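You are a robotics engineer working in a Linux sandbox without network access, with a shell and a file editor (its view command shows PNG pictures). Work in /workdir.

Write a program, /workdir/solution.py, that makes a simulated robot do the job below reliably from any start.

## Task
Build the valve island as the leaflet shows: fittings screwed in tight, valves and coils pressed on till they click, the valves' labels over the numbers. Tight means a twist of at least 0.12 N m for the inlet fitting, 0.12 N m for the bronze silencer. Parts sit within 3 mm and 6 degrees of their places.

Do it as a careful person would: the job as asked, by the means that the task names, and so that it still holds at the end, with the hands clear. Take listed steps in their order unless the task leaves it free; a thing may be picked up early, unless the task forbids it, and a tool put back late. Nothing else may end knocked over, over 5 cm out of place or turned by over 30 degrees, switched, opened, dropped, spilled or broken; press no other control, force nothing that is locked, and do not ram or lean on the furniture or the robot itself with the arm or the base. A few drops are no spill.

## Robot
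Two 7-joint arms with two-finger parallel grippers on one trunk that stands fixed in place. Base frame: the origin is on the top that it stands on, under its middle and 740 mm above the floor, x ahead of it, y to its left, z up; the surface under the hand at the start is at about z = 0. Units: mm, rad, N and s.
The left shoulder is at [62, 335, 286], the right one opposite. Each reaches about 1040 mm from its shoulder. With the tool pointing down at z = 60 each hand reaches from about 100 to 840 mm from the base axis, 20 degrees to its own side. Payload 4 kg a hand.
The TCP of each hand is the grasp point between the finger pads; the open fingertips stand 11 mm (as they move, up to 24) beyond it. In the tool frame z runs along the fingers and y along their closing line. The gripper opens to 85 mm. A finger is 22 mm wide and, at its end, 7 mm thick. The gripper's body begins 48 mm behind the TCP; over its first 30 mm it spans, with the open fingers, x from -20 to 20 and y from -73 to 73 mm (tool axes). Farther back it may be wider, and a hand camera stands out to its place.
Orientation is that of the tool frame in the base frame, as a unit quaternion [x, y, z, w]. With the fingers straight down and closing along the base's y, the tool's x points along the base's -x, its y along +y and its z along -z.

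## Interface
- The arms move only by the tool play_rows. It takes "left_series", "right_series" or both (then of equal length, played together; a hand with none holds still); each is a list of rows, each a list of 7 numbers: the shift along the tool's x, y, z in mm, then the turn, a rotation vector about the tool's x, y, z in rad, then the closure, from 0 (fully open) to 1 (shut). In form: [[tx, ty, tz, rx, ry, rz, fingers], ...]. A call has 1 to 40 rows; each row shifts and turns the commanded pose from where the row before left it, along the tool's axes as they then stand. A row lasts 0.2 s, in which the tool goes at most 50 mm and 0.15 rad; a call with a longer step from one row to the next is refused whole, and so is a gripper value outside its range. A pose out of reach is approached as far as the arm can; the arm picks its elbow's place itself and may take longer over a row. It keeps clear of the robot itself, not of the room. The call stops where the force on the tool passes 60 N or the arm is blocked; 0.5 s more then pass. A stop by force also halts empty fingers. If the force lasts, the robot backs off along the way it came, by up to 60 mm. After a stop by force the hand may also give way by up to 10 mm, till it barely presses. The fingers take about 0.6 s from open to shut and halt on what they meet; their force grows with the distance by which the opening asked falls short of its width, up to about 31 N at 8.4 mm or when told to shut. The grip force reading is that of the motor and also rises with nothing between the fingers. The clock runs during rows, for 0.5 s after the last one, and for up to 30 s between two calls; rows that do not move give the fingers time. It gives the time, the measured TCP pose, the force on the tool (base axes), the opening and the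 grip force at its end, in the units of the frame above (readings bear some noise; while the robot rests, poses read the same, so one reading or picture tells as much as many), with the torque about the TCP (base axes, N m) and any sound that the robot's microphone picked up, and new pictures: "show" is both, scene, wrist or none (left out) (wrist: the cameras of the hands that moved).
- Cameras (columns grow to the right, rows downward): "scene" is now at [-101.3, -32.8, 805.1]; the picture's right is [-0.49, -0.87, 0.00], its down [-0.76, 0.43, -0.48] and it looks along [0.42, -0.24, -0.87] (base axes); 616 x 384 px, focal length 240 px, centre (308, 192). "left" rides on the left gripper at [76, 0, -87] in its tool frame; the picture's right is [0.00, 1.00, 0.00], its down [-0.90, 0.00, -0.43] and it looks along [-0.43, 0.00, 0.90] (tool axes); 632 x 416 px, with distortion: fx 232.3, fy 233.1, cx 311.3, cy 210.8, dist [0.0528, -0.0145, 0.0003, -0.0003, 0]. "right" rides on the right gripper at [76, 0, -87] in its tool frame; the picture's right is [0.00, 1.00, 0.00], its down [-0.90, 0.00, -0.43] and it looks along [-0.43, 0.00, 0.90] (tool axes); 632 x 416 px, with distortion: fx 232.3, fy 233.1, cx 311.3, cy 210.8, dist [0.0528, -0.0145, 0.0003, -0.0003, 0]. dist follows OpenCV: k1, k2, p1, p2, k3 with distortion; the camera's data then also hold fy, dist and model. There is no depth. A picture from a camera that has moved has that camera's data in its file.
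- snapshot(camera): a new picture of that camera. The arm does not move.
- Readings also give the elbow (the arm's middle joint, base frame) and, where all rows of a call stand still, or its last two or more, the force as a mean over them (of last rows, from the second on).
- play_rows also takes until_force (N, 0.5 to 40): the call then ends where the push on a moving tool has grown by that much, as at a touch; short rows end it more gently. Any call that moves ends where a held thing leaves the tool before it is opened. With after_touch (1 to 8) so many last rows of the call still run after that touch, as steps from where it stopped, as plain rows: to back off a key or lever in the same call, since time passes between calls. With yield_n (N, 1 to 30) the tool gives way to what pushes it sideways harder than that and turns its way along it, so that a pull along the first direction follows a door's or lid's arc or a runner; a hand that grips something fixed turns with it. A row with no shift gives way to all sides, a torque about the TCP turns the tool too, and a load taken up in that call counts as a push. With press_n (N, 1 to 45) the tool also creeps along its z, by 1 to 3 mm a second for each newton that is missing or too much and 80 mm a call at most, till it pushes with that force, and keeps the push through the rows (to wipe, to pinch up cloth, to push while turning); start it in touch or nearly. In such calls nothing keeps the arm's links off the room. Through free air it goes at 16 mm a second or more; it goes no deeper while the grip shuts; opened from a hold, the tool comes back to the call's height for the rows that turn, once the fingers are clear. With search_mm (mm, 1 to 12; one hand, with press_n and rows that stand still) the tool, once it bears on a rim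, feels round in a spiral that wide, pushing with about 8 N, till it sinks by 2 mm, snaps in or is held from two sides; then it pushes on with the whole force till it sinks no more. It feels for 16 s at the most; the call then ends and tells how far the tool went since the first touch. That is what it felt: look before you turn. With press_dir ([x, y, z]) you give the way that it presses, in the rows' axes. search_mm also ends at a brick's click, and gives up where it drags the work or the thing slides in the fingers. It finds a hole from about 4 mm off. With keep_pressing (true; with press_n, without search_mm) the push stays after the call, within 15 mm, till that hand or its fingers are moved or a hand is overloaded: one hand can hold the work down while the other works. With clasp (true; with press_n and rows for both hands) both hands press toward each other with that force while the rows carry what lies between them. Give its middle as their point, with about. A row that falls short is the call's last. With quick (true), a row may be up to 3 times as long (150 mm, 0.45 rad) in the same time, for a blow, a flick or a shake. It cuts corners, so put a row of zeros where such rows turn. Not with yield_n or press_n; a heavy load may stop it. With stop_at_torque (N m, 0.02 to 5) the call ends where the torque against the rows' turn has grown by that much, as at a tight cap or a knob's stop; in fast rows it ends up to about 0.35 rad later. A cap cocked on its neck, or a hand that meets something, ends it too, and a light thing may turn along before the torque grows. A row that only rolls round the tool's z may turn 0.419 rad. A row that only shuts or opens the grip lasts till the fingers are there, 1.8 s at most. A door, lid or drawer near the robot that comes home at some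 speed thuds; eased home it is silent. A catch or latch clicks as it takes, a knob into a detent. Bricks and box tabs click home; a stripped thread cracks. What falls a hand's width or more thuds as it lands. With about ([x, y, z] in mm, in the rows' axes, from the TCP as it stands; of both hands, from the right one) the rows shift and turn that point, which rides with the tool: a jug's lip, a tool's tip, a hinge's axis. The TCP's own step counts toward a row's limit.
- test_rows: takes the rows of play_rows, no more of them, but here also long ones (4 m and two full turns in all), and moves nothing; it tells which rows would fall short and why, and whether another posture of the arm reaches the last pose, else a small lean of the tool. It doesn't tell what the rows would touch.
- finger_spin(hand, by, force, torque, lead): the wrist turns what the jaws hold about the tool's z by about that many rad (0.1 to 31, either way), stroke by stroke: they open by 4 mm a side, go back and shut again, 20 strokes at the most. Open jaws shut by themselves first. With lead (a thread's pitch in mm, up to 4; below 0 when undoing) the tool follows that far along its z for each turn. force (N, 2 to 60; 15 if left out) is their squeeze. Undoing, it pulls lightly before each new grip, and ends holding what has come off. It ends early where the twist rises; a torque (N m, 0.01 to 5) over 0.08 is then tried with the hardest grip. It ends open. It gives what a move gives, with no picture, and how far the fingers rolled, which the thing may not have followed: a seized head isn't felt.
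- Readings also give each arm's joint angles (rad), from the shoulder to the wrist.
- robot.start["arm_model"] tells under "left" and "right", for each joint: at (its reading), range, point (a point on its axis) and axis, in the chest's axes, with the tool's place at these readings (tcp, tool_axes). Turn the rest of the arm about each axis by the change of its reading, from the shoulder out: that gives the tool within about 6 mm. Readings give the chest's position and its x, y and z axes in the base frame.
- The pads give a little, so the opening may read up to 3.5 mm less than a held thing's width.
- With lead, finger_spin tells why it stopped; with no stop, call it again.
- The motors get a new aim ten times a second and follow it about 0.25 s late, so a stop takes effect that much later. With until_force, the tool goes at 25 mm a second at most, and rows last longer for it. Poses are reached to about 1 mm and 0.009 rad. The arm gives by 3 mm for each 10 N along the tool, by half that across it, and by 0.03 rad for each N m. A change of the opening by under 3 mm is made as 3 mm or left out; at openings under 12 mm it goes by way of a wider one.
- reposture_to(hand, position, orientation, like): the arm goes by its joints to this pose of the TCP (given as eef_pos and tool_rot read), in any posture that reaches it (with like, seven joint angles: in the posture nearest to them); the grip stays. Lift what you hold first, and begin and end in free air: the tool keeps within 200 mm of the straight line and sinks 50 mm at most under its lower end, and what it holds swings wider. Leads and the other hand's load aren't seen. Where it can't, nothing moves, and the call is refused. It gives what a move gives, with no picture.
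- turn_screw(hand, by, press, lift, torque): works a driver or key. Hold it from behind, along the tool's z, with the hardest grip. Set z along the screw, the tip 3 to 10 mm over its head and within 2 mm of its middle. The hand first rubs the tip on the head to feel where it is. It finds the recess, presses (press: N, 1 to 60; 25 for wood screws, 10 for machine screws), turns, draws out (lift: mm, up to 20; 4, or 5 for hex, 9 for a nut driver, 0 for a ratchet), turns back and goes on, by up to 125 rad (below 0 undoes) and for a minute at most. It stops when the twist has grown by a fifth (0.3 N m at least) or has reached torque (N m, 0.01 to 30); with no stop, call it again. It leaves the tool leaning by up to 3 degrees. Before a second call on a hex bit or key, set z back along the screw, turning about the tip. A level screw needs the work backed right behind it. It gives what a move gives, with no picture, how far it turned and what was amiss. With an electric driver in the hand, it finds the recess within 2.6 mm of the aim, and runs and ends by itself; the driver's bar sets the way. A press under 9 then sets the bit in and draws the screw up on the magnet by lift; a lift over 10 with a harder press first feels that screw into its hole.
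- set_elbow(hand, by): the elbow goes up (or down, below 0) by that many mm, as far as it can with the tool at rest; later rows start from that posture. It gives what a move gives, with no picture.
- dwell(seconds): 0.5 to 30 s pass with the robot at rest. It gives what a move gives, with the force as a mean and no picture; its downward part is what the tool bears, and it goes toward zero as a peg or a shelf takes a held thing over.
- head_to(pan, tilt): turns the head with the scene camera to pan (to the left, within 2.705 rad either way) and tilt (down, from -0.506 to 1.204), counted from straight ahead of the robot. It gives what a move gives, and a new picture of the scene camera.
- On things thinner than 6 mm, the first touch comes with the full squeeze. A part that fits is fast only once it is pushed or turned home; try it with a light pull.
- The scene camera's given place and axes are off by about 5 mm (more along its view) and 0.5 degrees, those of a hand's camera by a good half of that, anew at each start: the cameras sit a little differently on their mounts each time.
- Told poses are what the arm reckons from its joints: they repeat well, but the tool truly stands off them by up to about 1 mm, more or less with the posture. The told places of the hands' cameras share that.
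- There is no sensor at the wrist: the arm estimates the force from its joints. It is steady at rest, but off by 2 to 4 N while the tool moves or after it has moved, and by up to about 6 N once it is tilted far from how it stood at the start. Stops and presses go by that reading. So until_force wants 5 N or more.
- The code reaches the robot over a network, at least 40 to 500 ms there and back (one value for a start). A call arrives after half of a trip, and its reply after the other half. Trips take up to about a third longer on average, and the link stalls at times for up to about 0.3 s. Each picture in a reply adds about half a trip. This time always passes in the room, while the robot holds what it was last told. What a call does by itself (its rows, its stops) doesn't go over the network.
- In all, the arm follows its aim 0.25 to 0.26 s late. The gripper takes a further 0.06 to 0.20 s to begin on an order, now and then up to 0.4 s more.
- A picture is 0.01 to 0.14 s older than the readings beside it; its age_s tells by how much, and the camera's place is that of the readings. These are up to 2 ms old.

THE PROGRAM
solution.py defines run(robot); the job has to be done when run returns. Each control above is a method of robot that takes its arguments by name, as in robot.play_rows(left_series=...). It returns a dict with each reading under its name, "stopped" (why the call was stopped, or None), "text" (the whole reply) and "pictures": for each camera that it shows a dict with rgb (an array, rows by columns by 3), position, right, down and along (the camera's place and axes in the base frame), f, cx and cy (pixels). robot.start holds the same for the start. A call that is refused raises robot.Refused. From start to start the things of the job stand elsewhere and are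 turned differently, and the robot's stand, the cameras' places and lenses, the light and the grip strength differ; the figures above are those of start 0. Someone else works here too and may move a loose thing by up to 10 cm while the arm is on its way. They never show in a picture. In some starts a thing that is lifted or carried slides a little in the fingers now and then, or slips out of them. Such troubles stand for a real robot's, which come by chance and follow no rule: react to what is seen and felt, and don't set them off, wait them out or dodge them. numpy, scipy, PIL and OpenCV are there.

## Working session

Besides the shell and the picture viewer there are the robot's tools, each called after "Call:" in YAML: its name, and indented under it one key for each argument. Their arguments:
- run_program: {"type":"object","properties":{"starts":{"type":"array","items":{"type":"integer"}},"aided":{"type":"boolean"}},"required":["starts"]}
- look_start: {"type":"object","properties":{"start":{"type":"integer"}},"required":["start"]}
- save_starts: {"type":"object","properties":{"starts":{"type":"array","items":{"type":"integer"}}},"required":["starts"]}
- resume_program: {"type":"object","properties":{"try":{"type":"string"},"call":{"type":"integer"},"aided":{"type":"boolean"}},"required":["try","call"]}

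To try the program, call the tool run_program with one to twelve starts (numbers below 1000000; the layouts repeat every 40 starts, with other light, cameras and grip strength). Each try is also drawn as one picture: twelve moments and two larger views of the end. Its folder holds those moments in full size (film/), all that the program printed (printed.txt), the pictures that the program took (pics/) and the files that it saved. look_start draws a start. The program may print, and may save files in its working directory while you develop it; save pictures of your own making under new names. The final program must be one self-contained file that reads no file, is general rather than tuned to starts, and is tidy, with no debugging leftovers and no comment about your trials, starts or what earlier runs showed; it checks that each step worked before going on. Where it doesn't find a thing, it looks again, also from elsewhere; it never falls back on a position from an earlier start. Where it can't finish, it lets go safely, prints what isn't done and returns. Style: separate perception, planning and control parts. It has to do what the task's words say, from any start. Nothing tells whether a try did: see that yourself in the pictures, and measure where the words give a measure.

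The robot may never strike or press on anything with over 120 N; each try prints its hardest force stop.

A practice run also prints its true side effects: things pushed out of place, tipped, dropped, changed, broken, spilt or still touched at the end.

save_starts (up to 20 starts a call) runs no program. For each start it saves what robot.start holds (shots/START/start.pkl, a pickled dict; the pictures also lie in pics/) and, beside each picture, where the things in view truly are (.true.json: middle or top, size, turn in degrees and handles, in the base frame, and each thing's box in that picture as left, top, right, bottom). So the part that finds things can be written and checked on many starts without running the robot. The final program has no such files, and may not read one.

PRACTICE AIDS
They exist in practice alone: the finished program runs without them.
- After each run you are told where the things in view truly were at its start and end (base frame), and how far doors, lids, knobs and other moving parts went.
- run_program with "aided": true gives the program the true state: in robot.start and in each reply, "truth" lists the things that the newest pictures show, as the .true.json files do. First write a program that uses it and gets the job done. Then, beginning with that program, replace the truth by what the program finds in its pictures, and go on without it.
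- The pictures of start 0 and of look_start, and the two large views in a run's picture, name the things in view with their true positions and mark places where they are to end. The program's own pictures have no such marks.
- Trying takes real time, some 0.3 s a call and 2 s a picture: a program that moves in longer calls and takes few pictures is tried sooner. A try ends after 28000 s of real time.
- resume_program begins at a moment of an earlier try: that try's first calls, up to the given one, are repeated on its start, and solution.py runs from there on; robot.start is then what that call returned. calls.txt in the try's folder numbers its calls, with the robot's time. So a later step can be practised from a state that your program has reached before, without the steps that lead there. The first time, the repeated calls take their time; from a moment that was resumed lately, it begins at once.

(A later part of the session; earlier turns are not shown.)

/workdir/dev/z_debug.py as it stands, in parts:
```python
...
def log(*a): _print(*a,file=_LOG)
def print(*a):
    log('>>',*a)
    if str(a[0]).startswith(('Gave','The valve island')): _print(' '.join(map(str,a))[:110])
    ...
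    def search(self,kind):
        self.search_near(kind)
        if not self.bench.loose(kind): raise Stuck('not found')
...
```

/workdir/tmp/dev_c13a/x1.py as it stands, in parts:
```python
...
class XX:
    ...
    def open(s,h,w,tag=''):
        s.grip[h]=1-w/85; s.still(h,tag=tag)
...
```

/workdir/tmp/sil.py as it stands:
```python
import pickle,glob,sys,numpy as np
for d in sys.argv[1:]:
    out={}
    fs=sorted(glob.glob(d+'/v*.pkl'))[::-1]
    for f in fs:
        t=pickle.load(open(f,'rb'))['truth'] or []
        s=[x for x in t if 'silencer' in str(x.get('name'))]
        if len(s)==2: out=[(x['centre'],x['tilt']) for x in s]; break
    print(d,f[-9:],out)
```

```bash
cd /workdir && sed -n 1,330p dev/p5*.py
```

```text
# ======================================================================================
# Planning
# ======================================================================================

# --- Grasps ---------------------------------------------------------------------------

Grasp = namedtuple("Grasp", "tool width gap toll fits may_turn", defaults=[False])
"""The tool's pose in a part's frame and the part's width there.

gap is how much wider the fingers come in, toll how much the grasp is shunned, fits whether
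the part can be fitted from it, and may_turn whether it may turn as the fingers shut.
"""

HOVER = 65.0
STEEPEST = np.cos(66 * DEG)
WIDE_GAP, NARROW_GAP = 16, 7
HEXAGON_GRIP, HEXAGON_WIDTH, SLIGHT_LEAN = THREAD + 3, 23, 3
INVERTED_LEANS = (125, 145, 180)
YAWS = [turn(Z, yaw * DEG) for yaw in range(0, 360, 30)]


def pinches(frame, leans, span, depth, width, toll=0.0, fitting=()):
    """Grasps that close along the frame's y on what reaches over a span of its z.

    The hand leans from z towards x, with its camera on either side. The pads stay within
    the span and go no further than depth beyond the axis. From the fitting leans the part can be fitted.
    """
    grasps = []
    for lean, camera in product(leans, (1, -1)):
        sine, cosine = np.sin(lean * DEG), np.cos(lean * DEG)
        approach = -X * sine - Z * cosine
        height = span[0] + 11 * abs(sine) if lean <= 90 else span[1] - 11 * sine
        tip = X * np.sign(lean) * min(11 * abs(cosine) - depth, 0) + Z * height
        tool = frame @ aim(approach, camera * np.cross(Y, -approach), tip - approach * finger_reach(width))
        grasps.append(Grasp(tool, width, WIDE_GAP, toll + (lean / 30) ** 2 * (lean in fitting), lean in fitting))
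    return grasps


def valve_grasps(stems):
    """By the sides of its body, by a stem, and from its top to its base."""
    grasps = [grasp for lean in (0, 15, -15, 30, -30)
              for grasp in pinches(np.eye(4), [lean], (15 - abs(lean) / 5, None), 11, 20, fitting=[lean])]
    for x, side in product(stems, (1, -1)):
        frame, span = shift(x) @ turn(Z, side * 90 * DEG), (VALVE_TOP + 1.5, None)
        grasps += pinches(frame, (25, 35, 45, 55, 65), span, 8, 9) + pinches(frame, (0, 78, 90), span, 8, 9, 0.5)
    for x, side in product((0, -15, -30) if len(stems) == 1 else (0,), (1, -1)):
        frame = shift(x, 0, VALVE_TOP / 2) @ turn(X, side * 90 * DEG)
        grasps += pinches(frame, (0, 25, -25, 45, -45), (-7, None), 11, 26, abs(x) / 30)
    return grasps


def all_round(grasps):
    """Grasps of a round part, each from every side from which it is not the same."""
    return [grasp._replace(tool=yaw @ grasp.tool) for k, yaw in enumerate(YAWS) for grasp in grasps
            if abs(grasp.tool[2, 2]) < 0.9999 or k < len(YAWS) / 2]


def coil_grasps():
    """From any side as it stands on either end, and across its axis as it lies."""
    span = (2, COIL_HEIGHT - 2)
    standing = [grasp for lean in (0, 15, 30, 45)
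                for grasp in pinches(np.eye(4), [lean], (7 - lean / 12, None), 11, 22, fitting=(0, 15, 30))]
    return (all_round(standing + pinches(np.eye(4), INVERTED_LEANS, span, 9, 22, 0.5))
            + pinches(np.eye(4), (55, 65, 90), span, 9, 22, 0.5))


def fitting_grasps(head):
    """By the hexagon, and for want of room by the head, by the thread or from end to end."""
    length, head_width = head.high[0, 2], round(2 * head.low[0, 0])
    standing = [grasp for lean in (0, 15, 30) for grasp in pinches(
        np.eye(4), [lean], (HEXAGON_GRIP - lean / 15, None), 11, HEXAGON_WIDTH, fitting=[0])]
    standing += pinches(np.eye(4), [SLIGHT_LEAN], (HEXAGON_GRIP, None), 11, HEXAGON_WIDTH, 3.0, fitting=[SLIGHT_LEAN])
    grasps = all_round(standing + pinches(np.eye(4), INVERTED_LEANS, (THREAD + 1.5, 30), 9, HEXAGON_WIDTH))
    grasps += pinches(np.eye(4), (35, 45, 55, 65, 90), (THREAD + 1.5, 30), 9, HEXAGON_WIDTH)
    grasps += pinches(np.eye(4), (45, 65, 90), (22, None), 6, head_width, 1.5)
    grasps += pinches(np.eye(4), (92, 115, 135), (None, THREAD - 1), 8, 12, 2.5)
    ends = aim(X, Y, length / 2 * Z)
    return grasps + pinches(ends, (0, 15, -15, 30, -30, 45, -45), (-6, None), 11, round(length), 1.5)


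def with_cramped(plain, asides=(6, -6)):
    """Some grasps, and for cramped places the same narrower, shallower or to one side."""
    shifts = [(0, 0), *((aside, 0) for aside in asides), (0, 5)]
    return plain + [grasp._replace(tool=grasp.tool @ shift(aside, 0, -back), gap=NARROW_GAP, fits=False,
                                   toll=grasp.toll + 2 + (abs(aside) + back) / 6)
                    for grasp, (aside, back) in product(plain, shifts)]


@lru_cache(maxsize=None)
def grasps_of(kind):
    if kind.family == "valve":
        return with_cramped(valve_grasps(kind.stems), asides=())
    return with_cramped(coil_grasps() if kind is COIL else fitting_grasps(kind.shape.solids[-1]))


def snatches(kind, T):
    """Grasps across the middle of a part from every side, however it lies."""
    grasps = []
    for yaw in range(0, 180, 15):
        level = inverse(grasp_frame(kind, T)) @ shift(*carry(T, kind.shape.middle)) @ turn(Z, yaw * DEG)
        points = carry(inverse(grasp_frame(kind, T) @ level) @ T, surface(kind.shape.solids, 3))
        across = points[np.abs(points[:, 0]) < 13, 1]
        width, centred = round(np.ptp(across)), level @ shift(y=(across.min() + across.max()) / 2)
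        if width < FULL_OPENING:
            grasps += pinches(centred, (0, 15, -15, 30, -30, 45, -45), (-6, None), 11, width, width / 10)
    return with_cramped([grasp._replace(may_turn=True) for grasp in grasps])


def style_of(kind, grasp):
    """What tells grasps apart, but for the side from which they take a round part."""
    return (*grasp.tool[slice(3) if kind.family == "valve" else 2].round(2).flat, grasp.gap)


def grasp_frame(kind, T):
    """A part's pose without the roll that makes no odds: a round part lies with its x axis up."""
    if kind.family == "valve":
        return T
    return aim(T[:3, 2], Z if rest_of(T) == "lying" else X, T[:3, 3])


def narrowed(part, width):
    """A held part's grasp once the fingers have closed further, as from a fitting's hexagon on to its head."""
    along = (9 if width > 14 else -9) * (part.kind.family == "fitting")
    return part.grasp._replace(tool=shift(z=along) @ part.grasp.tool, width=round(width))


def regrasped(part, tool):
    """A held part's grasp as it has come out. A part that has tipped much cannot be fitted from it."""
    held, limit = inverse(part.pose) @ tool, 15 if part.kind.family == "fitting" else 40
    return part.grasp._replace(tool=held, fits=part.grasp.fits and -held[2, 2] > np.cos(limit * DEG))


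# --- Free room ------------------------------------------------------------------------

def surface(solids, spacing):
    points = [point for solid in solids for point, _, _ in solid.skin(spacing)]
    points += [a + share * (b - a) for solid in solids for a, b, *_ in solid.edges()
               for share in (0, *middles(np.linalg.norm(b - a), spacing), 1)]
    return np.unique(np.round(np.array(points) / 2), axis=0).astype(np.float32) * 2


@lru_cache(maxsize=None)
def hand_points(opening, spacing=25):
    """Points over the hand's surface, closer together on the fingertips."""
    tips = fingers(opening, [(11, (0, 7), (0, 12))])
    corners = np.vstack([ring for solid in tips for ring in (solid.low, solid.high)])
    return np.vstack([surface(hand_solids(opening) + CAMERA_BODY, spacing), surface(tips, spacing / 2), corners])


@lru_cache(maxsize=None)
def grasping_points(width, gap):
    """Points over the room that the hand takes as it comes in along its axis and shuts."""
    hand, shut = hand_points(width + gap, 12), hand_points(width, 12)
    return np.vstack([shut[shut[:, 2] > 10]] + [hand - back * Z for back in (0, HOVER / 2, HOVER)])


@lru_cache(maxsize=None)
def part_points(kind):
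    return surface(kind.shape.solids, 12)


def load_points(kind, grasp):
    """Points over the hand and the part that it holds."""
    return np.vstack([hand_points(grasp.width), carry(inverse(grasp.tool), part_points(kind))])


Route = namedtuple("Route", "rise postures drop detour")
"""Straight up by rise, from posture to posture by the joints, and straight down by drop.

detour is how much more that costs than a low and direct way would.
"""

STANCES = [(swivel, wrist) for wrist in (1, -1) for swivel in (0, 0.35, -0.35, 0.7, -0.7)]
MARGIN, LEAST_MARGIN, LOWEST_WAY = 15, 3, 60
LEG_TOLL = 0.5


def sweep(start, goal):
    """How far the joint that turns most has to turn."""
    return np.abs(goal - start).max(-1)


class Room:
    """The room over the bench as one arm finds it: what it can reach, and by which way."""

    def __init__(self, arm, obstacles, things):
        self.arm, self.floors = arm, {}
        fine = draw_heights(cv2.resize(obstacles, None, fx=5, fy=5, interpolation=cv2.INTER_NEAREST), things)
        tall = cv2.resize(widened(obstacles * (obstacles > 100), 2), None, fx=5, fy=5, interpolation=cv2.INTER_NEAREST)
        self.exact, self.close = np.uint16(fine), np.uint16(np.maximum(widened(fine, 1), tall))
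        self.coarse = cv2.dilate(fine, np.ones((5, 5)))[2::5, 2::5].copy()
        self.for_links = widened(self.coarse, 5) + 55

    def fits(self, tool, points, barely=False):
        points = carry(tool, points)
        return bool((points[:, 2] > map_values(self.exact if barely else self.close, points)).all())

    def low_links(self, joints):
        """For each posture, at how many points the links come too near to something."""
        axes = self.arm.forward(joints)[1]
        spans = [(axes[:, 1], axes[:, 3], (0.5, 0.65, 0.8)), (axes[:, 3], axes[:, 5], (0, 0.2, 0.4, 0.6, 0.8)),
                 (axes[:, 5], axes[:, 6], (0, 0.3, 0.6))]
        points = np.array([a + share * (b - a) for a, b, shares in spans for share in shares])
        return (points[..., 2] < map_values(self.for_links, points)).sum(0)

    def passes(self, start, goal, points, margin=MARGIN):
        """Whether hand, load and links keep clear between two postures, or steadily get clear."""
        if margin not in self.floors:
            self.floors[margin] = np.maximum(widened(self.coarse, margin // 10) + margin, LOWEST_WAY)
        joints = np.linspace(start, goal, 2 + int(np.abs(goal - start) @ (18, 18, 14, 14, 9, 9, 4)))
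        tools = np.float32(self.arm.forward(joints)[0])
        points = np.float32(points) @ tools[:, :3, :3].swapaxes(1, 2) + tools[:, None, :3, 3]
        low = (points[..., 2] < map_values(self.floors[margin], points)).sum(1) + self.low_links(joints)
        return not low[-1] and bool((np.diff(low) <= 0).all())

    def postures(self, moves):
        """For each short move (a few tool poses), the cost and the postures of its best stance."""
        count, length = moves.shape[:2]
        best, postures = np.full(count, np.inf), np.zeros((count, length, 7))
        for swivel, wrist in STANCES:
            toll = 0.8 * swivel ** 2 + 0.6 * (wrist < 0)
            open_ = np.flatnonzero(best > toll)
            joints = self.arm.backward(moves[open_].reshape(-1, 4, 4), swivel, wrist).reshape(-1, length, 7)
            slack = np.minimum(joints - self.arm.limits[:, 0], self.arm.limits[:, 1] - joints).min(1)
            bent = np.abs(joints[..., [3, 5]]).min(1)
            cost = toll + (np.maximum(1 - slack / 0.45, 0) ** 2).sum(1) * 2 + np.maximum(1 - bent / 0.45, 0).sum(1)
            sound = (slack > 0.025).all(1) & (np.ptp(joints, axis=1) < 0.9).all(1) & (bent[:, 0] > 0.2)
            better = sound & (cost < best[open_])
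            best[open_[better]], postures[open_[better]] = cost[better], joints[better]
        return best, postures

    def lifts(self, joints):
        """The heights to which the tool can go straight up, each with its posture."""
        heights = np.array([0, 40, 90, 160, 240, 330])
        ways = self.arm.shifted(joints, np.outer(heights, Z))
        sound = (sweep(ways[:-1], ways[1:]) < 0.8) & self.arm.allows(ways[1:], 0.02)
        return [(0, joints)] + list(zip(heights[1:], ways[1:]))[:np.cumprod(sound).sum()]

    def short_cuts(self, start, goal):
        """Postures between two others that have the tool a little over the straight line, not on the joints' arc."""
        between = np.linspace(start, goal, 5)
        arc = self.arm.forward(between)[0][:, :3, 3]
        offsets = np.linspace(arc[0], arc[-1], 5) - arc
        return [way for joints, offset in zip(between[1:-1], offsets[1:-1])
                for way in self.arm.shifted(joints, offset + np.outer((25, 75), Z))
                if self.arm.allows(way, 0.02) and sweep(joints, way) < 1]

    def is_open(self, joints, points, barely):
        """Whether a posture can be come to from above."""
        margin = LEAST_MARGIN if barely else MARGIN
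        return any(self.passes(high, high, points, margin) for _, high in self.lifts(joints))

    def route(self, start, goal, points, margin=MARGIN):
        """The shortest and lowest way from one posture to another, by way of further ones if need be, or None."""
        firsts, lasts = self.lifts(start), self.lifts(goal)
        vias = [np.r_[via[:6], (start[6] + goal[6]) / 2] for via in self.arm.vias] + self.short_cuts(start, goal)
        heights, postures = map(np.array, zip(*firsts, *((0, via) for via in vias), *lasts))
        tolls = 0.01 * np.maximum(self.arm.forward(postures)[0][:, 2, 3] - 130, 0) + 0.3 * (heights > 0)
        starts, ends = np.arange(len(firsts)), np.arange(len(postures))[-len(lasts):]

        @lru_cache(maxsize=None)
        def passes(a, b):
            return self.passes(postures[a], postures[b], points, margin)

        tolls[starts] += [3 * (not passes(k, k)) for k in starts]
        costs = sweep(postures[:, None], postures) + LEG_TOLL + tolls[:, None] + tolls
        costs[:, starts] = costs[ends] = costs[:, [k for k in ends if not passes(k, k)]] = np.inf
        for _ in range(200):
            totals, before, _ = dijkstra(costs, indices=starts, min_only=True, return_predecessors=True)
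            way = [ends[totals[ends].argmin()]]
            if np.isinf(totals[way[0]]):
                break
            while before[way[0]] >= 0:
                way.insert(0, before[way[0]])
            blocked = [(a, b) for a, b in zip(way, way[1:]) if not passes(a, b)]
            if not blocked:
                return Route(heights[way[0]], postures[way], heights[way[-1]],
                             max(totals[way[-1]] - sweep(start, goal) - LEG_TOLL, 0))
            for a, b in blocked:
                costs[a if passes(b, b) else slice(None), b] = np.inf
        return None


# --- What to do next ------------------------------------------------------------------

Trip = namedtuple("Trip", "hand tool posture points load")
"""Where a hand is to go, with points over all that it moves, and the part that it carries."""
Stage = namedtuple("Stage", "seat places tolls")
"""The poses among which a part may be put next, each with a cost of its own."""
Offer = namedtuple("Offer", "cost hand grasp postures")
Transfer = namedtuple("Transfer", "cost hand grasp seat place pick_postures put_postures")
Errand = namedtuple("Errand", "part stages transfer")


def first_of(options):
    """The first of some options that is not None, if there is one."""
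    return next(filter(None, options), None)


def stage_of(seat, places):
    """A list with the stage of these poses and tolls, empty if there are none."""
    return [Stage(seat, *map(np.array, zip(*places)))] if places else []


def near_moves(tools):
    """Each tool pose with the poses behind it and above it from which it is come to."""
    return np.stack([tools, tools @ shift(z=-HOVER), shift(z=HOVER) @ tools], 1)


def is_steep(tools):
    return -tools[..., 2, 2] > STEEPEST


def lean_tolls(tools):
    """What it costs that a tool leans, and that one of its fingers is the lower."""
    return 1.5 * (1 + tools[:, 2, 2]) + 12 * tools[:, 2, 1] ** 2


def in_port(part, transfer):
    """Whether a fitting already stands in the port to which it is to go."""
    offset = part.pose[:3, 3] - transfer.place[:3, 3]
    return bool(transfer.seat) and part.kind.family == "fitting" and (np.abs(offset) < (5, 5, THREAD + 3)).all()


def screwing_pose(tool, fitting):
    """The tool pose for turning a fitting: centred on its hexagon, and leaning no more than slightly."""
    upright = aim(-Z, tool[:3, 0], tool[:3, 3])
    axes = blend(upright, tool, SLIGHT_LEAN * DEG / max(angle_between(upright, tool), SLIGHT_LEAN * DEG))
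    return pose(axes[:3, :3], fitting[:3, 3] + HEXAGON_GRIP * Z) @ shift(z=-finger_reach(HEXAGON_WIDTH))
```

```bash
cd /workdir && sed -n 331,600p dev/p5*.py
```

```text
class Planner:
    """Chooses hands, grasps, places and ways, for the bench and the arms as they stand.

    busy is the hand at work; the other one waits in its parked posture.
    """

    def __init__(self, arms, bench, joints, busy):
        self.arms, self.bench, self.joints, self.busy = arms, bench, joints, busy
        self.obstacles, self.rooms, self.to_come = bench.obstacles(), {}, []

    def after(self, hand, posture):
        """The planner for when that hand has come to that posture."""
        later = copy(self)
        later.joints, later.busy = {**self.joints, hand: posture}, hand
        return later

    def room(self, hand, without=None):
        if (hand, without) not in self.rooms:
            other = next(name for name in HANDS if name != hand)
            posture = self.joints[other] if self.busy is None else self.arms[other].parked(self.joints[other])
            things = self.bench.things(without) + self.bench.robot_body + self.arms[other].outline(posture, 0)
            self.rooms[hand, without] = Room(self.arms[hand], self.obstacles, things + self.to_come)
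        return self.rooms[hand, without]

    def effort(self, hand, postures):
        """The cost of getting to these postures, with that of a change of hands."""
        return 0.25 * sweep(self.joints[hand], postures) + 1.2 * (hand != self.busy)

    def route(self, trip, margin=MARGIN):
        return self.room(trip.hand, trip.load).route(self.joints[trip.hand], trip.posture, trip.points, margin)

    def parking(self, hand):
        posture = self.arms[hand].parked(self.joints[hand])
        return Trip(hand, self.arms[hand].forward(posture)[0][0], posture, hand_points(FULL_OPENING), None)

    def look(self, target, far, facing=None, shun=()):
        """A trip that brings a camera about that far from the target, or None.

        It looks from the side that the target is facing, if given, and not from the sides to shun.
        """
        ray, tools, tolls = unit(HAND_CAMERA[:3, 2] - 0.17 * HAND_CAMERA[:3, 1]), [], []
        for yaw, lean, further in product(YAWS, (0, -20, 20, -35), (1, 1.2, 1.45)):
            T = yaw @ aim(-Z, X) @ turn(Y, lean * DEG)
            back = -T[:3, :3] @ ray
            if facing is None or back @ facing > 0.5:
                tools.append(shift(*(target + back * far * further - carry(T, HAND_CAMERA[:3, 3]))) @ T)
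                tolls.append(abs(lean) / 40 + 5 * (further - 1) + 3 * sum(back @ side > 0.8 for side in shun))
        points, trials = hand_points(FULL_OPENING), []
        for hand in HANDS:
            costs, postures = self.room(hand).postures(np.array(tools)[:, None])
            costs += tolls + self.effort(hand, postures[:, 0])
            trials += [(costs[k], Trip(hand, tools[k], postures[k, 0], points, None))
                       for k in np.flatnonzero(np.isfinite(costs))]

        def sees(trip):
            room, eye = self.room(trip.hand), carry(trip.tool, HAND_CAMERA[:3, 3])
            line = np.linspace(target + 45 * unit(eye - target), eye, 40)
            line = line[map_values(self.bench.seen, line)]
            return room.fits(np.eye(4), line) and room.passes(trip.posture, trip.posture, points)

        trips = (trip for _, trip in sorted(trials, key=lambda trial: trial[0]))
        return next(filter(self.route, islice(filter(sees, trips), 6)), None)

    def spots(self, part, away):
        """Well seen places on the bare mat with room for a part, and how cramped each is."""
        bench = self.bench
        taken = footprint(bench.things(part), 0) | (self.obstacles > 0) | (widened(self.obstacles, 7) > 100)
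        taken |= footprint(bench.robot_body, 5) | (CELLS[..., 0] < 90)
        free = bench.bare & bench.searched_area() & (bench.sharpness < SHARP) & ~taken & ~around(part.middle, away)
        room = cv2.distanceTransform(np.uint8(free), cv2.DIST_L2, 5) * CELL
        least, spots = part.kind.shape.radius + 12, []
        worth = np.minimum(room, least + 40) - 0.04 * np.linalg.norm(CELLS - bench.manifold[:3, 3], axis=-1)
        worth[room < least] = -np.inf
        while len(spots) < 20 and np.isfinite(worth.max()):
            cell = np.unravel_index(worth.argmax(), MAP_SIZE)
            spots.append((CELLS[cell], max(1 - (room[cell] - least) / 40, 0)))
            worth[around(CELLS[cell], 90)] = -np.inf
        return spots

    def stages(self, part, seat, away=0):
        """The part's seat, if given, then the places where it may stand, where it may lie, and stand on its head."""
        kind, bench, stages = part.kind, self.bench, []
        goal, rolls = bench.manifold @ seat.place if seat else part.pose, YAWS[:1 if kind.family == "valve" else None]
        if seat:
            stages += stage_of(seat, [(goal @ roll, 0.0) for roll in rolls])
        for rest in ("upright", "lying", "inverted"):
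            rests = [grasp_frame(kind, resting) @ roll for resting in kind.rests if rest_of(resting) == rest
                     for roll in rolls[:None if rest == "lying" else 1]]
            places = self.bench_places(part, rests, goal, away)
            if rest == "upright" and kind.family == "fitting":
                places += [(hole @ yaw, -3.0) for hole, yaw in product(bench.rack_places(), YAWS)]
            stages += stage_of(None, places)
        return stages

    def bench_places(self, part, rests, goal, away=0):
        """Poses on free spots, each with a toll for being cramped and for the way there and on to a goal."""
        ends = np.array([part.middle, goal[:3, 3]])
        return [(shift(*spot) @ yaw @ resting, cramped + 0.002 * np.linalg.norm(ends - spot, axis=1).sum())
                for (spot, cramped), yaw, resting in product(self.spots(part, away), YAWS, rests)]

    def admits(self, part, hand, grasp, place, postures, gap):
        """Whether hand and arm have room at a place of the part, with the fingers that much wider.

        On the manifold, the fingertips that hold a valve go into the gaps between the stations.
        """
        room, tool, barely = self.room(hand, part), place @ grasp.tool, grasp.gap == NARROW_GAP
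        between = part.kind.family == "valve" and grasp.fits and abs(place[2, 3] - DECK) < 3
        return (room.fits(raised(tool, 14 * between), grasping_points(grasp.width, gap), barely)
                and not room.low_links(postures).any()
                and room.is_open(postures[1], hand_points(grasp.width + gap), barely))

    def is_vacant(self, part, place):
        """Whether no other loose part lies at a place, and the mat is bare if it is on the bench."""
        points = carry(place, part_points(part.kind))
        others = [other for other in self.bench.loose() if other is not part and distance(other.pose, place) < 130]
        return (all(other.kind.shape.depth(carry(inverse(other.pose), points)).min() > 4 for other in others)
                and (points[:, 2].min() > 2.5 or map_values(self.bench.bare, points).all()))

    def mishap_tolls(self, hand, tools):
        """What it costs that a hand has just failed to take a part from about these poses."""
        count = np.zeros(len(tools))
        for tool in self.bench.mishaps[hand]:
            is_near = np.linalg.norm(tools[:, :3, 3] - tool[:3, 3], axis=1) < 25
            count += is_near & (tools[:, :3, 2] @ tool[:3, 2] > 0.9)
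        return np.where(count < 3, 0.5 * count, np.inf)

    def offers(self, part, start, stage, grasps=None):
        """The best grasps by which a part can be taken from a pose and might be put at a stage."""
        frame, grasps, offers = grasp_frame(part.kind, start), grasps or grasps_of(part.kind), []
        tools = frame @ np.array([grasp.tool for grasp in grasps])
        ups = np.unique(stage.places[:, 2, :3].round(2), axis=0)
        steep = is_steep(tools) & (-ups @ frame[:3, :3].T @ tools[:, :3, 2].T > STEEPEST).any(0)
        chosen = [k for k in np.flatnonzero(steep) if grasps[k].fits or not stage.seat]
        grasps, tools = [grasps[k] for k in chosen], tools[chosen]
        for hand in HANDS if chosen else ():
            costs, postures = self.room(hand, part).postures(near_moves(tools))
            costs += self.effort(hand, postures[:, 1]) + lean_tolls(tools) + self.mishap_tolls(hand, tools)
            costs += [grasp.toll + 1.5 * part.failures[hand, id(grasp)] for grasp in grasps]
            styles = Counter()
            for k in np.argsort(costs)[:np.isfinite(costs).sum()]:
                style = style_of(part.kind, grasps[k])
                if styles[style] < 2 and self.admits(part, hand, grasps[k], frame, postures[k], grasps[k].gap):
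                    styles[style] += 1
                    offers.append(Offer(costs[k], hand, grasps[k], postures[k]))
                if styles.total() == (8 if stage.seat else 6):
                    break
        return offers

    def transfers(self, part, offers, stage):
        """The transfers to a stage for which there is reach and room, the cheapest first."""
        trials = []
        for cost, hand, grasp, here in offers:
            tools = stage.places @ grasp.tool
            steep = np.flatnonzero(is_steep(tools) & (grasp.fits or not stage.seat))
            costs, postures = self.room(hand, part).postures(near_moves(tools[steep]))
            costs += cost + stage.tolls[steep] + 0.25 * sweep(here[2], postures[:, 2]) + lean_tolls(tools[steep])
            trials += [Transfer(total, hand, grasp, stage.seat, stage.places[k], here, there)
                       for total, k, there in zip(costs, steep, postures) if np.isfinite(total)]
        for transfer in sorted(trials, key=lambda trial: trial.cost)[:600]:
            if self.has_room(part, transfer):
                yield transfer

    def has_room(self, part, transfer):
        _, hand, grasp, _, place, _, postures = transfer
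        return self.admits(part, hand, grasp, raised(place, 1.5), postures, NARROW_GAP) and self.is_vacant(part, place)

    def cheapest(self, part, offers, stages):
        """The cheapest transfer to the last stage, counting the way on through the others, or None."""
        found, tried = [], []
        for transfer in self.transfers(part, offers, stages[-1]):
            cost, hand, grasp, _, place, here, there = transfer
            if any(other.cost <= cost for other in found) or len(found) > 3 * (len(stages) < 3) or len(tried) > 24:
                break
            frame = grasp_frame(part.kind, place)
            if len(stages) > 1 and any(np.allclose(frame, other) for other in tried):
                continue
            tried.append(frame)
            if len(stages) > 1:
                later = self.after(hand, there[1])
                onward = later.cheapest(part, later.offers(part, place, stages[-2]), stages[:-1])
                cost += onward.cost if onward else np.inf
            route = np.isfinite(cost) and self.room(hand, part).route(here[2], there[2], load_points(part.kind, grasp))
            if route:
                found.append(transfer._replace(cost=cost + 0.4 * route.detour))
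        return min(found, key=lambda transfer: transfer.cost, default=None)

    def transfer(self, part, stages):
        """The transfer that brings a part to the earliest stage that it can, or None."""
        return first_of(self.cheapest(part, self.offers(part, part.pose, stages[k]), stages[:k + 1])
                        for k in range(len(stages)))

    def delivery(self, part, stages):
        """Where a part in the hand goes: as far as can be, else anywhere, at worst as it hangs; None if nowhere."""
        offers = [Offer(0.0, part.hand, part.grasp, np.tile(self.joints[part.hand], (3, 1)))]
        lowest = carry(part.pose @ part.grasp.tool, load_points(part.kind, part.grasp))[:, 2].min()
        hanging = shift(*-part.middle[:2], -lowest) @ part.pose
        resorts = stages[1:] + stage_of(None, self.bench_places(part, [hanging], part.pose))
        choices = [stages[:k + 1] for k in range(len(stages))] + [[stage] for stage in resorts]
        return first_of(self.cheapest(part, offers, chosen) for chosen in choices)

    def removal(self, part):
        """The errand of putting a part down further off, or None."""
        for stage in self.stages(part, None, away=150):
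            transfer = self.transfer(part, [stage])
            if transfer:
                return Errand(part, [stage], transfer)
        return None

    def clearing(self, part):
        """The removal of a loose neighbour of a hemmed-in part, or None."""
        gaps = {other: np.linalg.norm(other.middle - part.middle) for other in self.bench.loose() if other is not part}
        return first_of(self.removal(other) for other in sorted(gaps, key=gaps.get) if gaps[other] < 130)

    def rescue(self, part):
        """The errand of snatching a hemmed-in part and putting it down in the open as it lies, or None."""
        lowest = carry(part.pose, part_points(part.kind))[:, 2].min()
        lying = shift(*-part.middle[:2], -lowest) @ grasp_frame(part.kind, part.pose)
        for stage in stage_of(None, self.bench_places(part, [lying], part.pose)):
            transfer = self.cheapest(part, self.offers(part, part.pose, stage, snatches(part.kind, part.pose)), [stage])
            return transfer and Errand(part, [stage], transfer)
        return None

    def least_cost(self, part, stages):
        return min((offer.cost for stage in stages for offer in self.offers(part, part.pose, stage)), default=np.inf)

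    def gets_hemmed_in(self, part):
        """Whether the parts that are fitted before it will make a part much harder to take."""
        turn_comes = max((k for k, seat in enumerate(SEATS) if seat.kind is part.kind), default=0)
        later = copy(self)
        later.rooms = {}
        later.to_come = [(seat.kind.shape, self.bench.manifold @ seat.place) for seat in SEATS[:turn_comes]]
        if all(distance(part.pose, T) > 140 for _, T in later.to_come):
            return False
        stages = self.stages(part, None)
        return later.least_cost(part, stages) > self.least_cost(part, stages) + 2

    def precaution(self, seat):
        """The removal of a part that is wanted after this seat and would get hemmed in, or None."""
        for part in self.bench.loose():
            is_due = not part.is_vetted and part.kind is not seat.kind
            part.is_vetted = part.kind is not seat.kind
            errand = is_due and self.gets_hemmed_in(part) and self.removal(part)
            if errand:
                return errand
        return None

    def candidates(self, seat, tool):
        """The loose parts for a seat: first those that gave no trouble, lie on the island, stand, and are near."""
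        return sorted(self.bench.loose(seat.kind), key=lambda part: (
            part.failures.total() // 2, part.middle[2] < DECK, rest_of(part.pose) != "upright",
            distance(part.pose, tool)))
```

```bash
cd /workdir && export OMP_NUM_THREADS=1; python3 tmp/sil.py runs/043_* 2>&1 | cut -c1-170; for d in runs/043_*; do echo "$d $(grep -c '^TAKE' $d/log.txt) takes; $(grep -E '^ +[0-9]+ [0-9]+ (play|repo)' $d/log.txt | tail -1 | awk '{print $2}') s"; grep '>> Setback' $d/log.txt | cut -c12-75 | sort | uniq -c | sort -rn | head -8; done
```

```text
runs/043_start147 v0658.pkl [([290.0, -173.0, 44.0], 0), ([240.0, -173.0, 44.0], 0)]
runs/043_start200 v0631.pkl [([240.0, -473.0, 44.0], 0), ([290.0, -473.0, 44.0], 0)]
runs/043_start5007 v0706.pkl [([290.0, -573.0, 44.0], 0), ([240.0, -573.0, 44.0], 0)]
runs/043_start5014 v0536.pkl [([190.0, -173.0, 44.0], 0), ([240.0, -173.0, 44.0], 0)]
runs/043_start5020 v0367.pkl [([240.0, 27.0, 44.0], 0), ([290.0, 27.0, 44.0], 0)]
runs/043_start9001 v0296.pkl [([240.0, -123.0, 44.0], 0), ([190.0, -123.0, 44.0], 0)]
runs/043_start9004 v0470.pkl [([240.0, 27.0, 44.0], 0), ([190.0, 27.0, 44.0], 0)]
runs/043_start9015 v0341.pkl [([240.0, -123.0, 44.0], 0), ([290.0, -123.0, 44.0], 0)]
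runs/043_start9016 v0826.pkl [([240.0, -273.0, 44.0], 0), ([290.0, -273.0, 44.0], 0)]
runs/043_start9023 v0554.pkl [([290.0, -123.0, 44.0], 0), ([240.0, -123.0, 44.0], 0)]
runs/043_start9036 v0441.pkl [([240.0, -373.0, 44.0], 0), ([290.0, -373.0, 44.0], 0)]
runs/043_start91 v0411.pkl [([240.0, -23.0, 44.0], 0), ([290.0, -23.0, 44.0], 0)]
runs/043_start147 40 takes; 1897 s
      5  the green valve wants another grasp
      1  the silencer wants another grasp
      1  the left hand fell short: stopped in row 7 (left hand): the hel
runs/043_start200 32 takes; 1744 s
      1  the silencer wants another grasp
      1  the right hand fell short: stopped in row 3 (right hand): the h
runs/043_start5007 35 takes; 1812 s
      1  the right hand fell short: stopped in row 5 (right hand): the h
      1  the right arm did not reach its posture: stopped (right hand): 
runs/043_start5014 40 takes; 2151 s
      2  the left arm did not reach its posture: stopped (left hand): th
      1  the right hand fell short: stopped in row 5 (right hand): the h
      1  the right hand fell short: stopped in row 13 (right hand): the 
      1  the right arm did not reach its posture: stopped (right hand): 
      1  the fingers missed the yellow valve
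runs/043_start5020 29 takes; 1604 s
      1  the fingers met something by the green valve
runs/043_start9001 34 takes; 1714 s
      1  the fingers missed the coil
runs/043_start9004 40 takes; 2180 s
      1  the right hand fell short: stopped in row 6 (right hand): the h
      1  the right hand fell short: stopped in row 10 (right hand): the 
      1  the right arm did not reach its posture: stopped (right hand): 
      1  the orange valve wants another grasp
      1  the left hand fell short: stopped in row 6 (left hand): the hel
      1  the left arm did not reach its posture: stopped (left hand): th
runs/043_start9015 34 takes; 1770 s
      1  the right hand fell short: out of reach
      1  the fingers missed the inlet fitting
      1  no inlet fitting can be brought to its seat
runs/043_start9016 18 takes; 2282 s
      1  the white valve wants another grasp
      1  the right arm did not reach its posture: stopped (right hand): 
      1  the left hand fell short: stopped in row 2 (left hand): the hel
      1  the fingers missed the silencer
runs/043_start9023 36 takes; 1815 s
      2  the silencer wants another grasp
      1  the right hand fell short: stopped in row 5 (right hand): the h
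      1  the left arm did not reach its posture: stopped (left hand): th
runs/043_start9036 36 takes; 2151 s
      3  the coil wants another grasp
      1  the right hand fell short: stopped in row 9 (right hand): the h
      1  the coil is not where it was
runs/043_start91 33 takes; 1587 s
      1  the right hand fell short: out of reach
      1  the fingers missed the orange valve
```

View /workdir/runs/043_start9016/film.png

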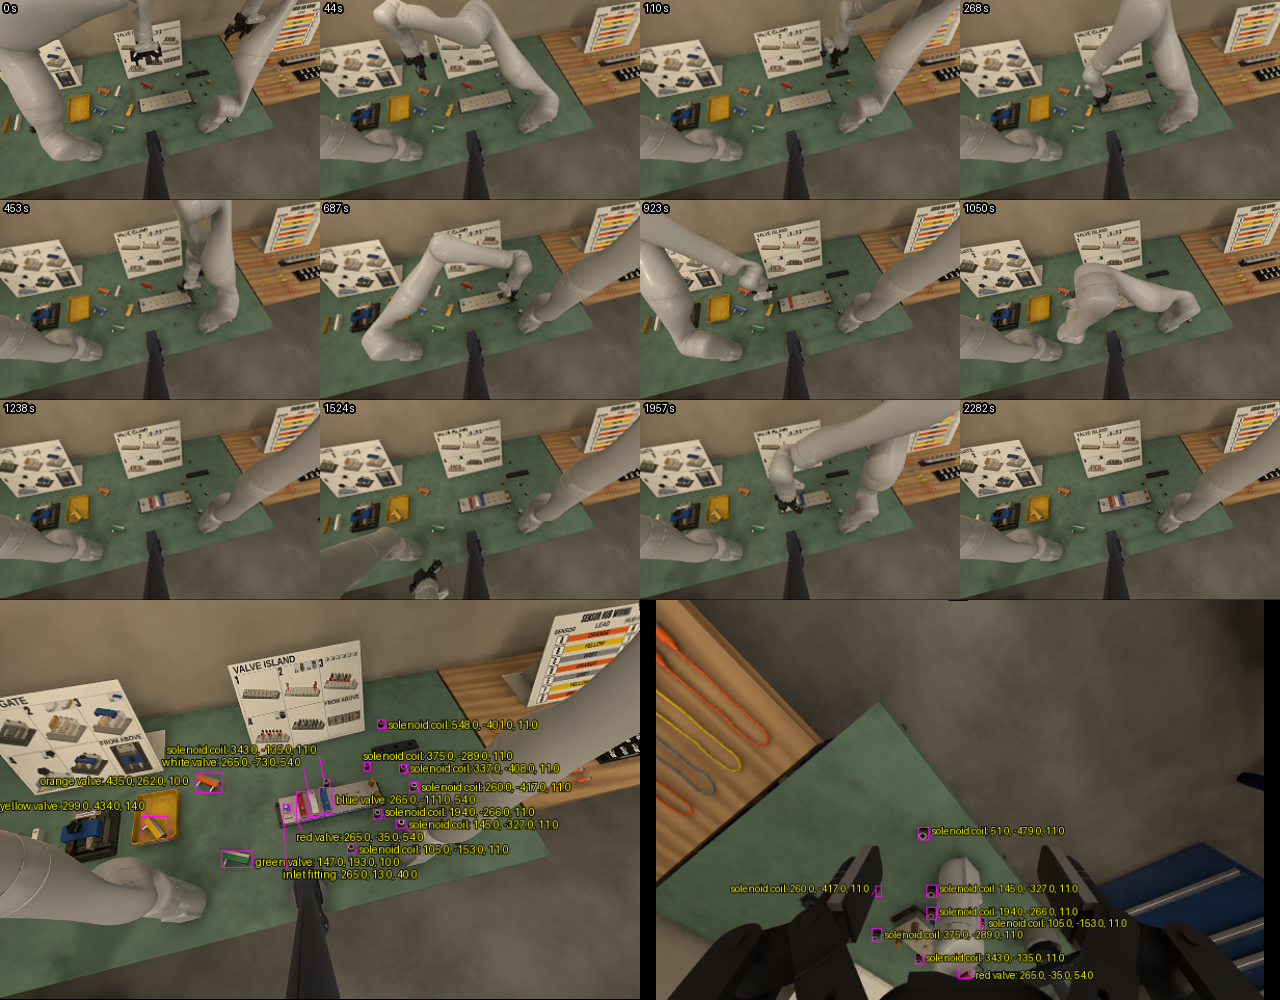

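```bash
cd /workdir && grep -n -B14 -A3 'the left hand fell short: stopped in row 2' runs/043_start9016/log.txt | cut -c1-210; grep -h 'repo' runs/043_start9016/log.txt | head -0; ls runs | cut -c1-3 | sort | uniq -c | tail -22 | tr '\n' ' '
```

```text
312-  263 885 play l [398.5  46.4  46.3] w 15.6 F [-2.5, -2.8, -1.3]
313-  264 886 play l [368.3  -4.9  73.8] w 15.6 F [-2.6, -2.7, -0.2]
314-  265 view l [340.6 -44.5 179.5] cpu 81
315-TAKE white valve [384.2  74.2   0. ] z[0.0, 0.0, 1.0] x-29 left tool [384.2  74.2  39.3] z[0.0, 0.0, -1.0] x-29 w 20 16 -> seat [265.4 -71.1  30. ] label 2.1 cpu 83
316-  267 889 play l [368.3  -4.9  73.8] w 35.6 F [-2.9, -2.4, 0.3]
317-  268 890 play l [368.9  -5.5 113.8] w 35.6 F [-4.5, -2.3, -0.4]
318-  269 896 repo l [378.9  53.3 121.2] w 35.6 F [-1.4, 0.6, -0.8]
319-  270 898 repo l [383.9  74.3 104.7] w 35.6 F [-2.3, -0.5, 1.7]
320-  271 view l [451.2  40.6 193.2] cpu 83
321-  272 900 play l [383.9  76.3  87.4] w 35.6 F [-0.5, -1.3, 1.2]
322-  273 903 play l [383.6  76.   39.3] w 35.6 F [-0.8, -0.4, 0.5] {'until_force': 7}
323-  274 904 play l [383.7  76.   39.4] w 20.0 F [-0.9, 0.2, 0.7]
324-  275 908 play l [383.8  76.  104. ] w 20.0 F [-1.1, -0.1, -0.9] {'until_force': 20}
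325-  276 909 play l [383.4  76.2 144.3] w 0.0 F [-2.6, -0.6, -0.3] stopped in row 2 (left hand): the held thing left the tool; the commanded pose is now the measured one
326:>> Setback: the left hand fell short: stopped in row 2 (left hand): the held thing left the tool; the commanded pose is now the measured one
327-    forget white valve [383.5  76.2 121.3]
328-  277 910 play l [383.4  76.2 143.9] w 16.0 F [-2.3, -0.5, -0.5]
329-  278 view l [450.2  41.5 232.4] cpu 84
     10 021       1 022       1 023       1 024       1 025      12 026      12 027      12 028       2 029       1 030       1 031      12 032      12 033       1 034       1 035       1 036      12 037       1 038       1 039       4 040      12 041      12 043 
```

```bash
cd /workdir && grep -n -B12 -A3 'the right arm did not reach its posture' runs/043_start9016/log.txt | cut -c1-250; cat > tmp/p1.py <<'E'
import re,glob,numpy as np
rows=[]
for f in sorted(glob.glob('runs/0[2-4]*_start*/log.txt')):
    L=open(f).read().split('\n')
    for i,l in enumerate(L):
        if 'left the tool' in l and not l.startswith('>>'):
            m=re.match(r'\s+\d+ \d+ (\w+) (\w) \[(.*?)\]',l)
            if not m: continue
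            p=np.array(m[3].split(),float); kind=None
            for k in L[i:i+5]:
                mm=re.match(r'\s+forget (.*?) \[',k)
                if mm: kind=mm[1]; break
            if not kind: continue
            pos=None
            for k in L[i:]:
                if k.startswith('TAKE'): break
                mm=re.search(r"found.*?\('%s', '\w', \[(.*?)\]"%kind,k)
                if mm and 'doubted' not in mm[0]: pos=np.array(mm[1].split(','),float); break
            rows.append((f.split('/')[1],m[1],kind,p,pos))
print(len(rows))
for how in('play','repo'):
  for fam in('valve','coil','i'):
    R=[r for r in rows if r[1]==how and (fam in r[2] if fam!='i' else ('sil' in r[2] or 'inl' in r[2]))]
    d=np.array([np.linalg.norm(r[3][:2]-r[4]) for r in R if r[4] is not None])
    print(how,fam,len(R),'unfound',sum(r[4] is None for r in R),'z',np.percentile([r[3][2] for r in R],[10,50,90]).round(),'d',np.percentile(d,[25,50,75,90,100]).round())
E
python3 tmp/p1.py
```

```text
438-TAKE yellow valve [249.   89.4  10. ] z[0.54, 0.84, 0.0] x-32 right tool [296.5 115.9  28.8] z[-0.23, -0.36, -0.91] x58 w 9 16 -> upright [325. 195.   0.] label 2.8 cpu 106
439-  373 1088 play r [ 263.9 -111.   134.2] w 24.1 F [1.1, 1.5, 1.6]
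440-  374 1092 repo r [311.4 139.1  87.9] w 24.1 F [-0.9, -1.5, 1.6]
441-  375 view r [367.1 231.5 132.8] cpu 106
442-  376 1094 play r [306.6 134.   72.6] w 24.1 F [-0.5, -1.1, 2.4]
443-  377 1097 play r [296.6 115.9  28.1] w 24.1 F [-0.9, -1.7, 2.2] {'until_force': 7}
444-  378 1098 play r [297.1 116.1  29.3] w 8.8 F [-1.6, -1.6, 3.5]
445-  379 1102 play r [296.1 116.6  94.2] w 8.8 F [-2.4, -0.3, 0.5] {'until_force': 20}
446-  380 1104 play r [295.8 115.4 134. ] w 8.8 F [-1.7, -0.8, 1.4]
447-  381 1110 repo r [204.5 270.4 196. ] w 8.8 F [0.0, 0.6, 2.5]
448-  REFUSED right reposture_to was refused: it found no way there; nothing moved [204.5, 270.4, 196.0] [0.58, 1.02, -0.42, 1.56, -1.23, 1.07, -1.35] [351.0, 176.0, 113.0] [0.1, 1.08, -0.81, 2.12, -2.46, 0.53, -2.63]
449-  382 1113 repo r [296.3 277.  203.7] w 0.0 F [0.6, 0.7, 3.8] stopped (right hand): the held thing left the tool; the commanded pose is now the measured one {'heard': 'thud'}
450:>> Setback: the right arm did not reach its posture: stopped (right hand): the held thing left the tool; the commanded pose is now the measured one
451-    forget yellow valve [288.8 298.2 199.1]
452-  383 1114 play r [295.9 277.2 203.7] w 16.0 F [-0.7, 0.8, 3.3]
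453-  384 view r [249.7 171.5 222.2] cpu 108
180
play valve 54 unfound 0 z [ 72.  95. 147.] d [ 14.  33.  42.  63. 173.]
play coil 21 unfound 1 z [93. 96. 97.] d [10. 26. 50. 74. 88.]
play i 25 unfound 4 z [ 59.  94. 153.] d [ 12.  23.  81.  93. 145.]
repo valve 46 unfound 2 z [108. 139. 341.] d [ 12.  43.  62.  90. 123.]
repo coil 16 unfound 0 z [102. 130. 142.] d [ 19.  43.  91. 159. 237.]
repo i 18 unfound 0 z [100. 118. 216.] d [ 36.  79. 109. 141. 160.]
```

```bash
cd /workdir && python3 - <<'E'
import glob,collections
c=collections.defaultdict(list)
for d in sorted(glob.glob('runs/0*_start*')):
    r=int(d[5:8]); s=int(d.split('start')[1])
    if r>=28 and (s<1000 or s//1000 in(5,9)): c[s%40].append(r)
print({k:c[k] for k in range(40)})
E
diff -q dev/p7_job.py tmp/dev_c13a/p7_job.py; cat build.sh; df -h /workdir | tail -1
```

```text
{0: [28, 41, 43], 1: [32, 33, 41, 43], 2: [37, 38, 41], 3: [32], 4: [33, 37, 43], 5: [32, 33, 33], 6: [32, 33], 7: [32, 33, 33, 43], 8: [37], 9: [37], 10: [41], 11: [41, 43], 12: [32], 13: [32], 14: [33, 34, 35, 36, 43], 15: [32, 41, 43], 16: [28, 29, 31, 33, 43], 17: [37], 18: [37], 19: [37], 20: [37, 43], 21: [41], 22: [37], 23: [37, 43], 24: [37], 25: [41], 26: [37, 39, 41], 27: [41, 43], 28: [41], 29: [28, 29, 30, 41], 30: [28, 32], 31: [28, 32], 32: [28], 33: [28], 34: [28, 32], 35: [28], 36: [28, 33, 43], 37: [28], 38: [28], 39: [32, 33, 33]}
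#!/bin/sh
# ./build.sh [debug]
cd /workdir
cat dev/p[0-9]*.py > solution.py
[ "$1" = debug ] && cat dev/z_debug.py >> solution.py
python3 -m py_compile solution.py
/dev/vda        252G   15G   67G  19% /
```

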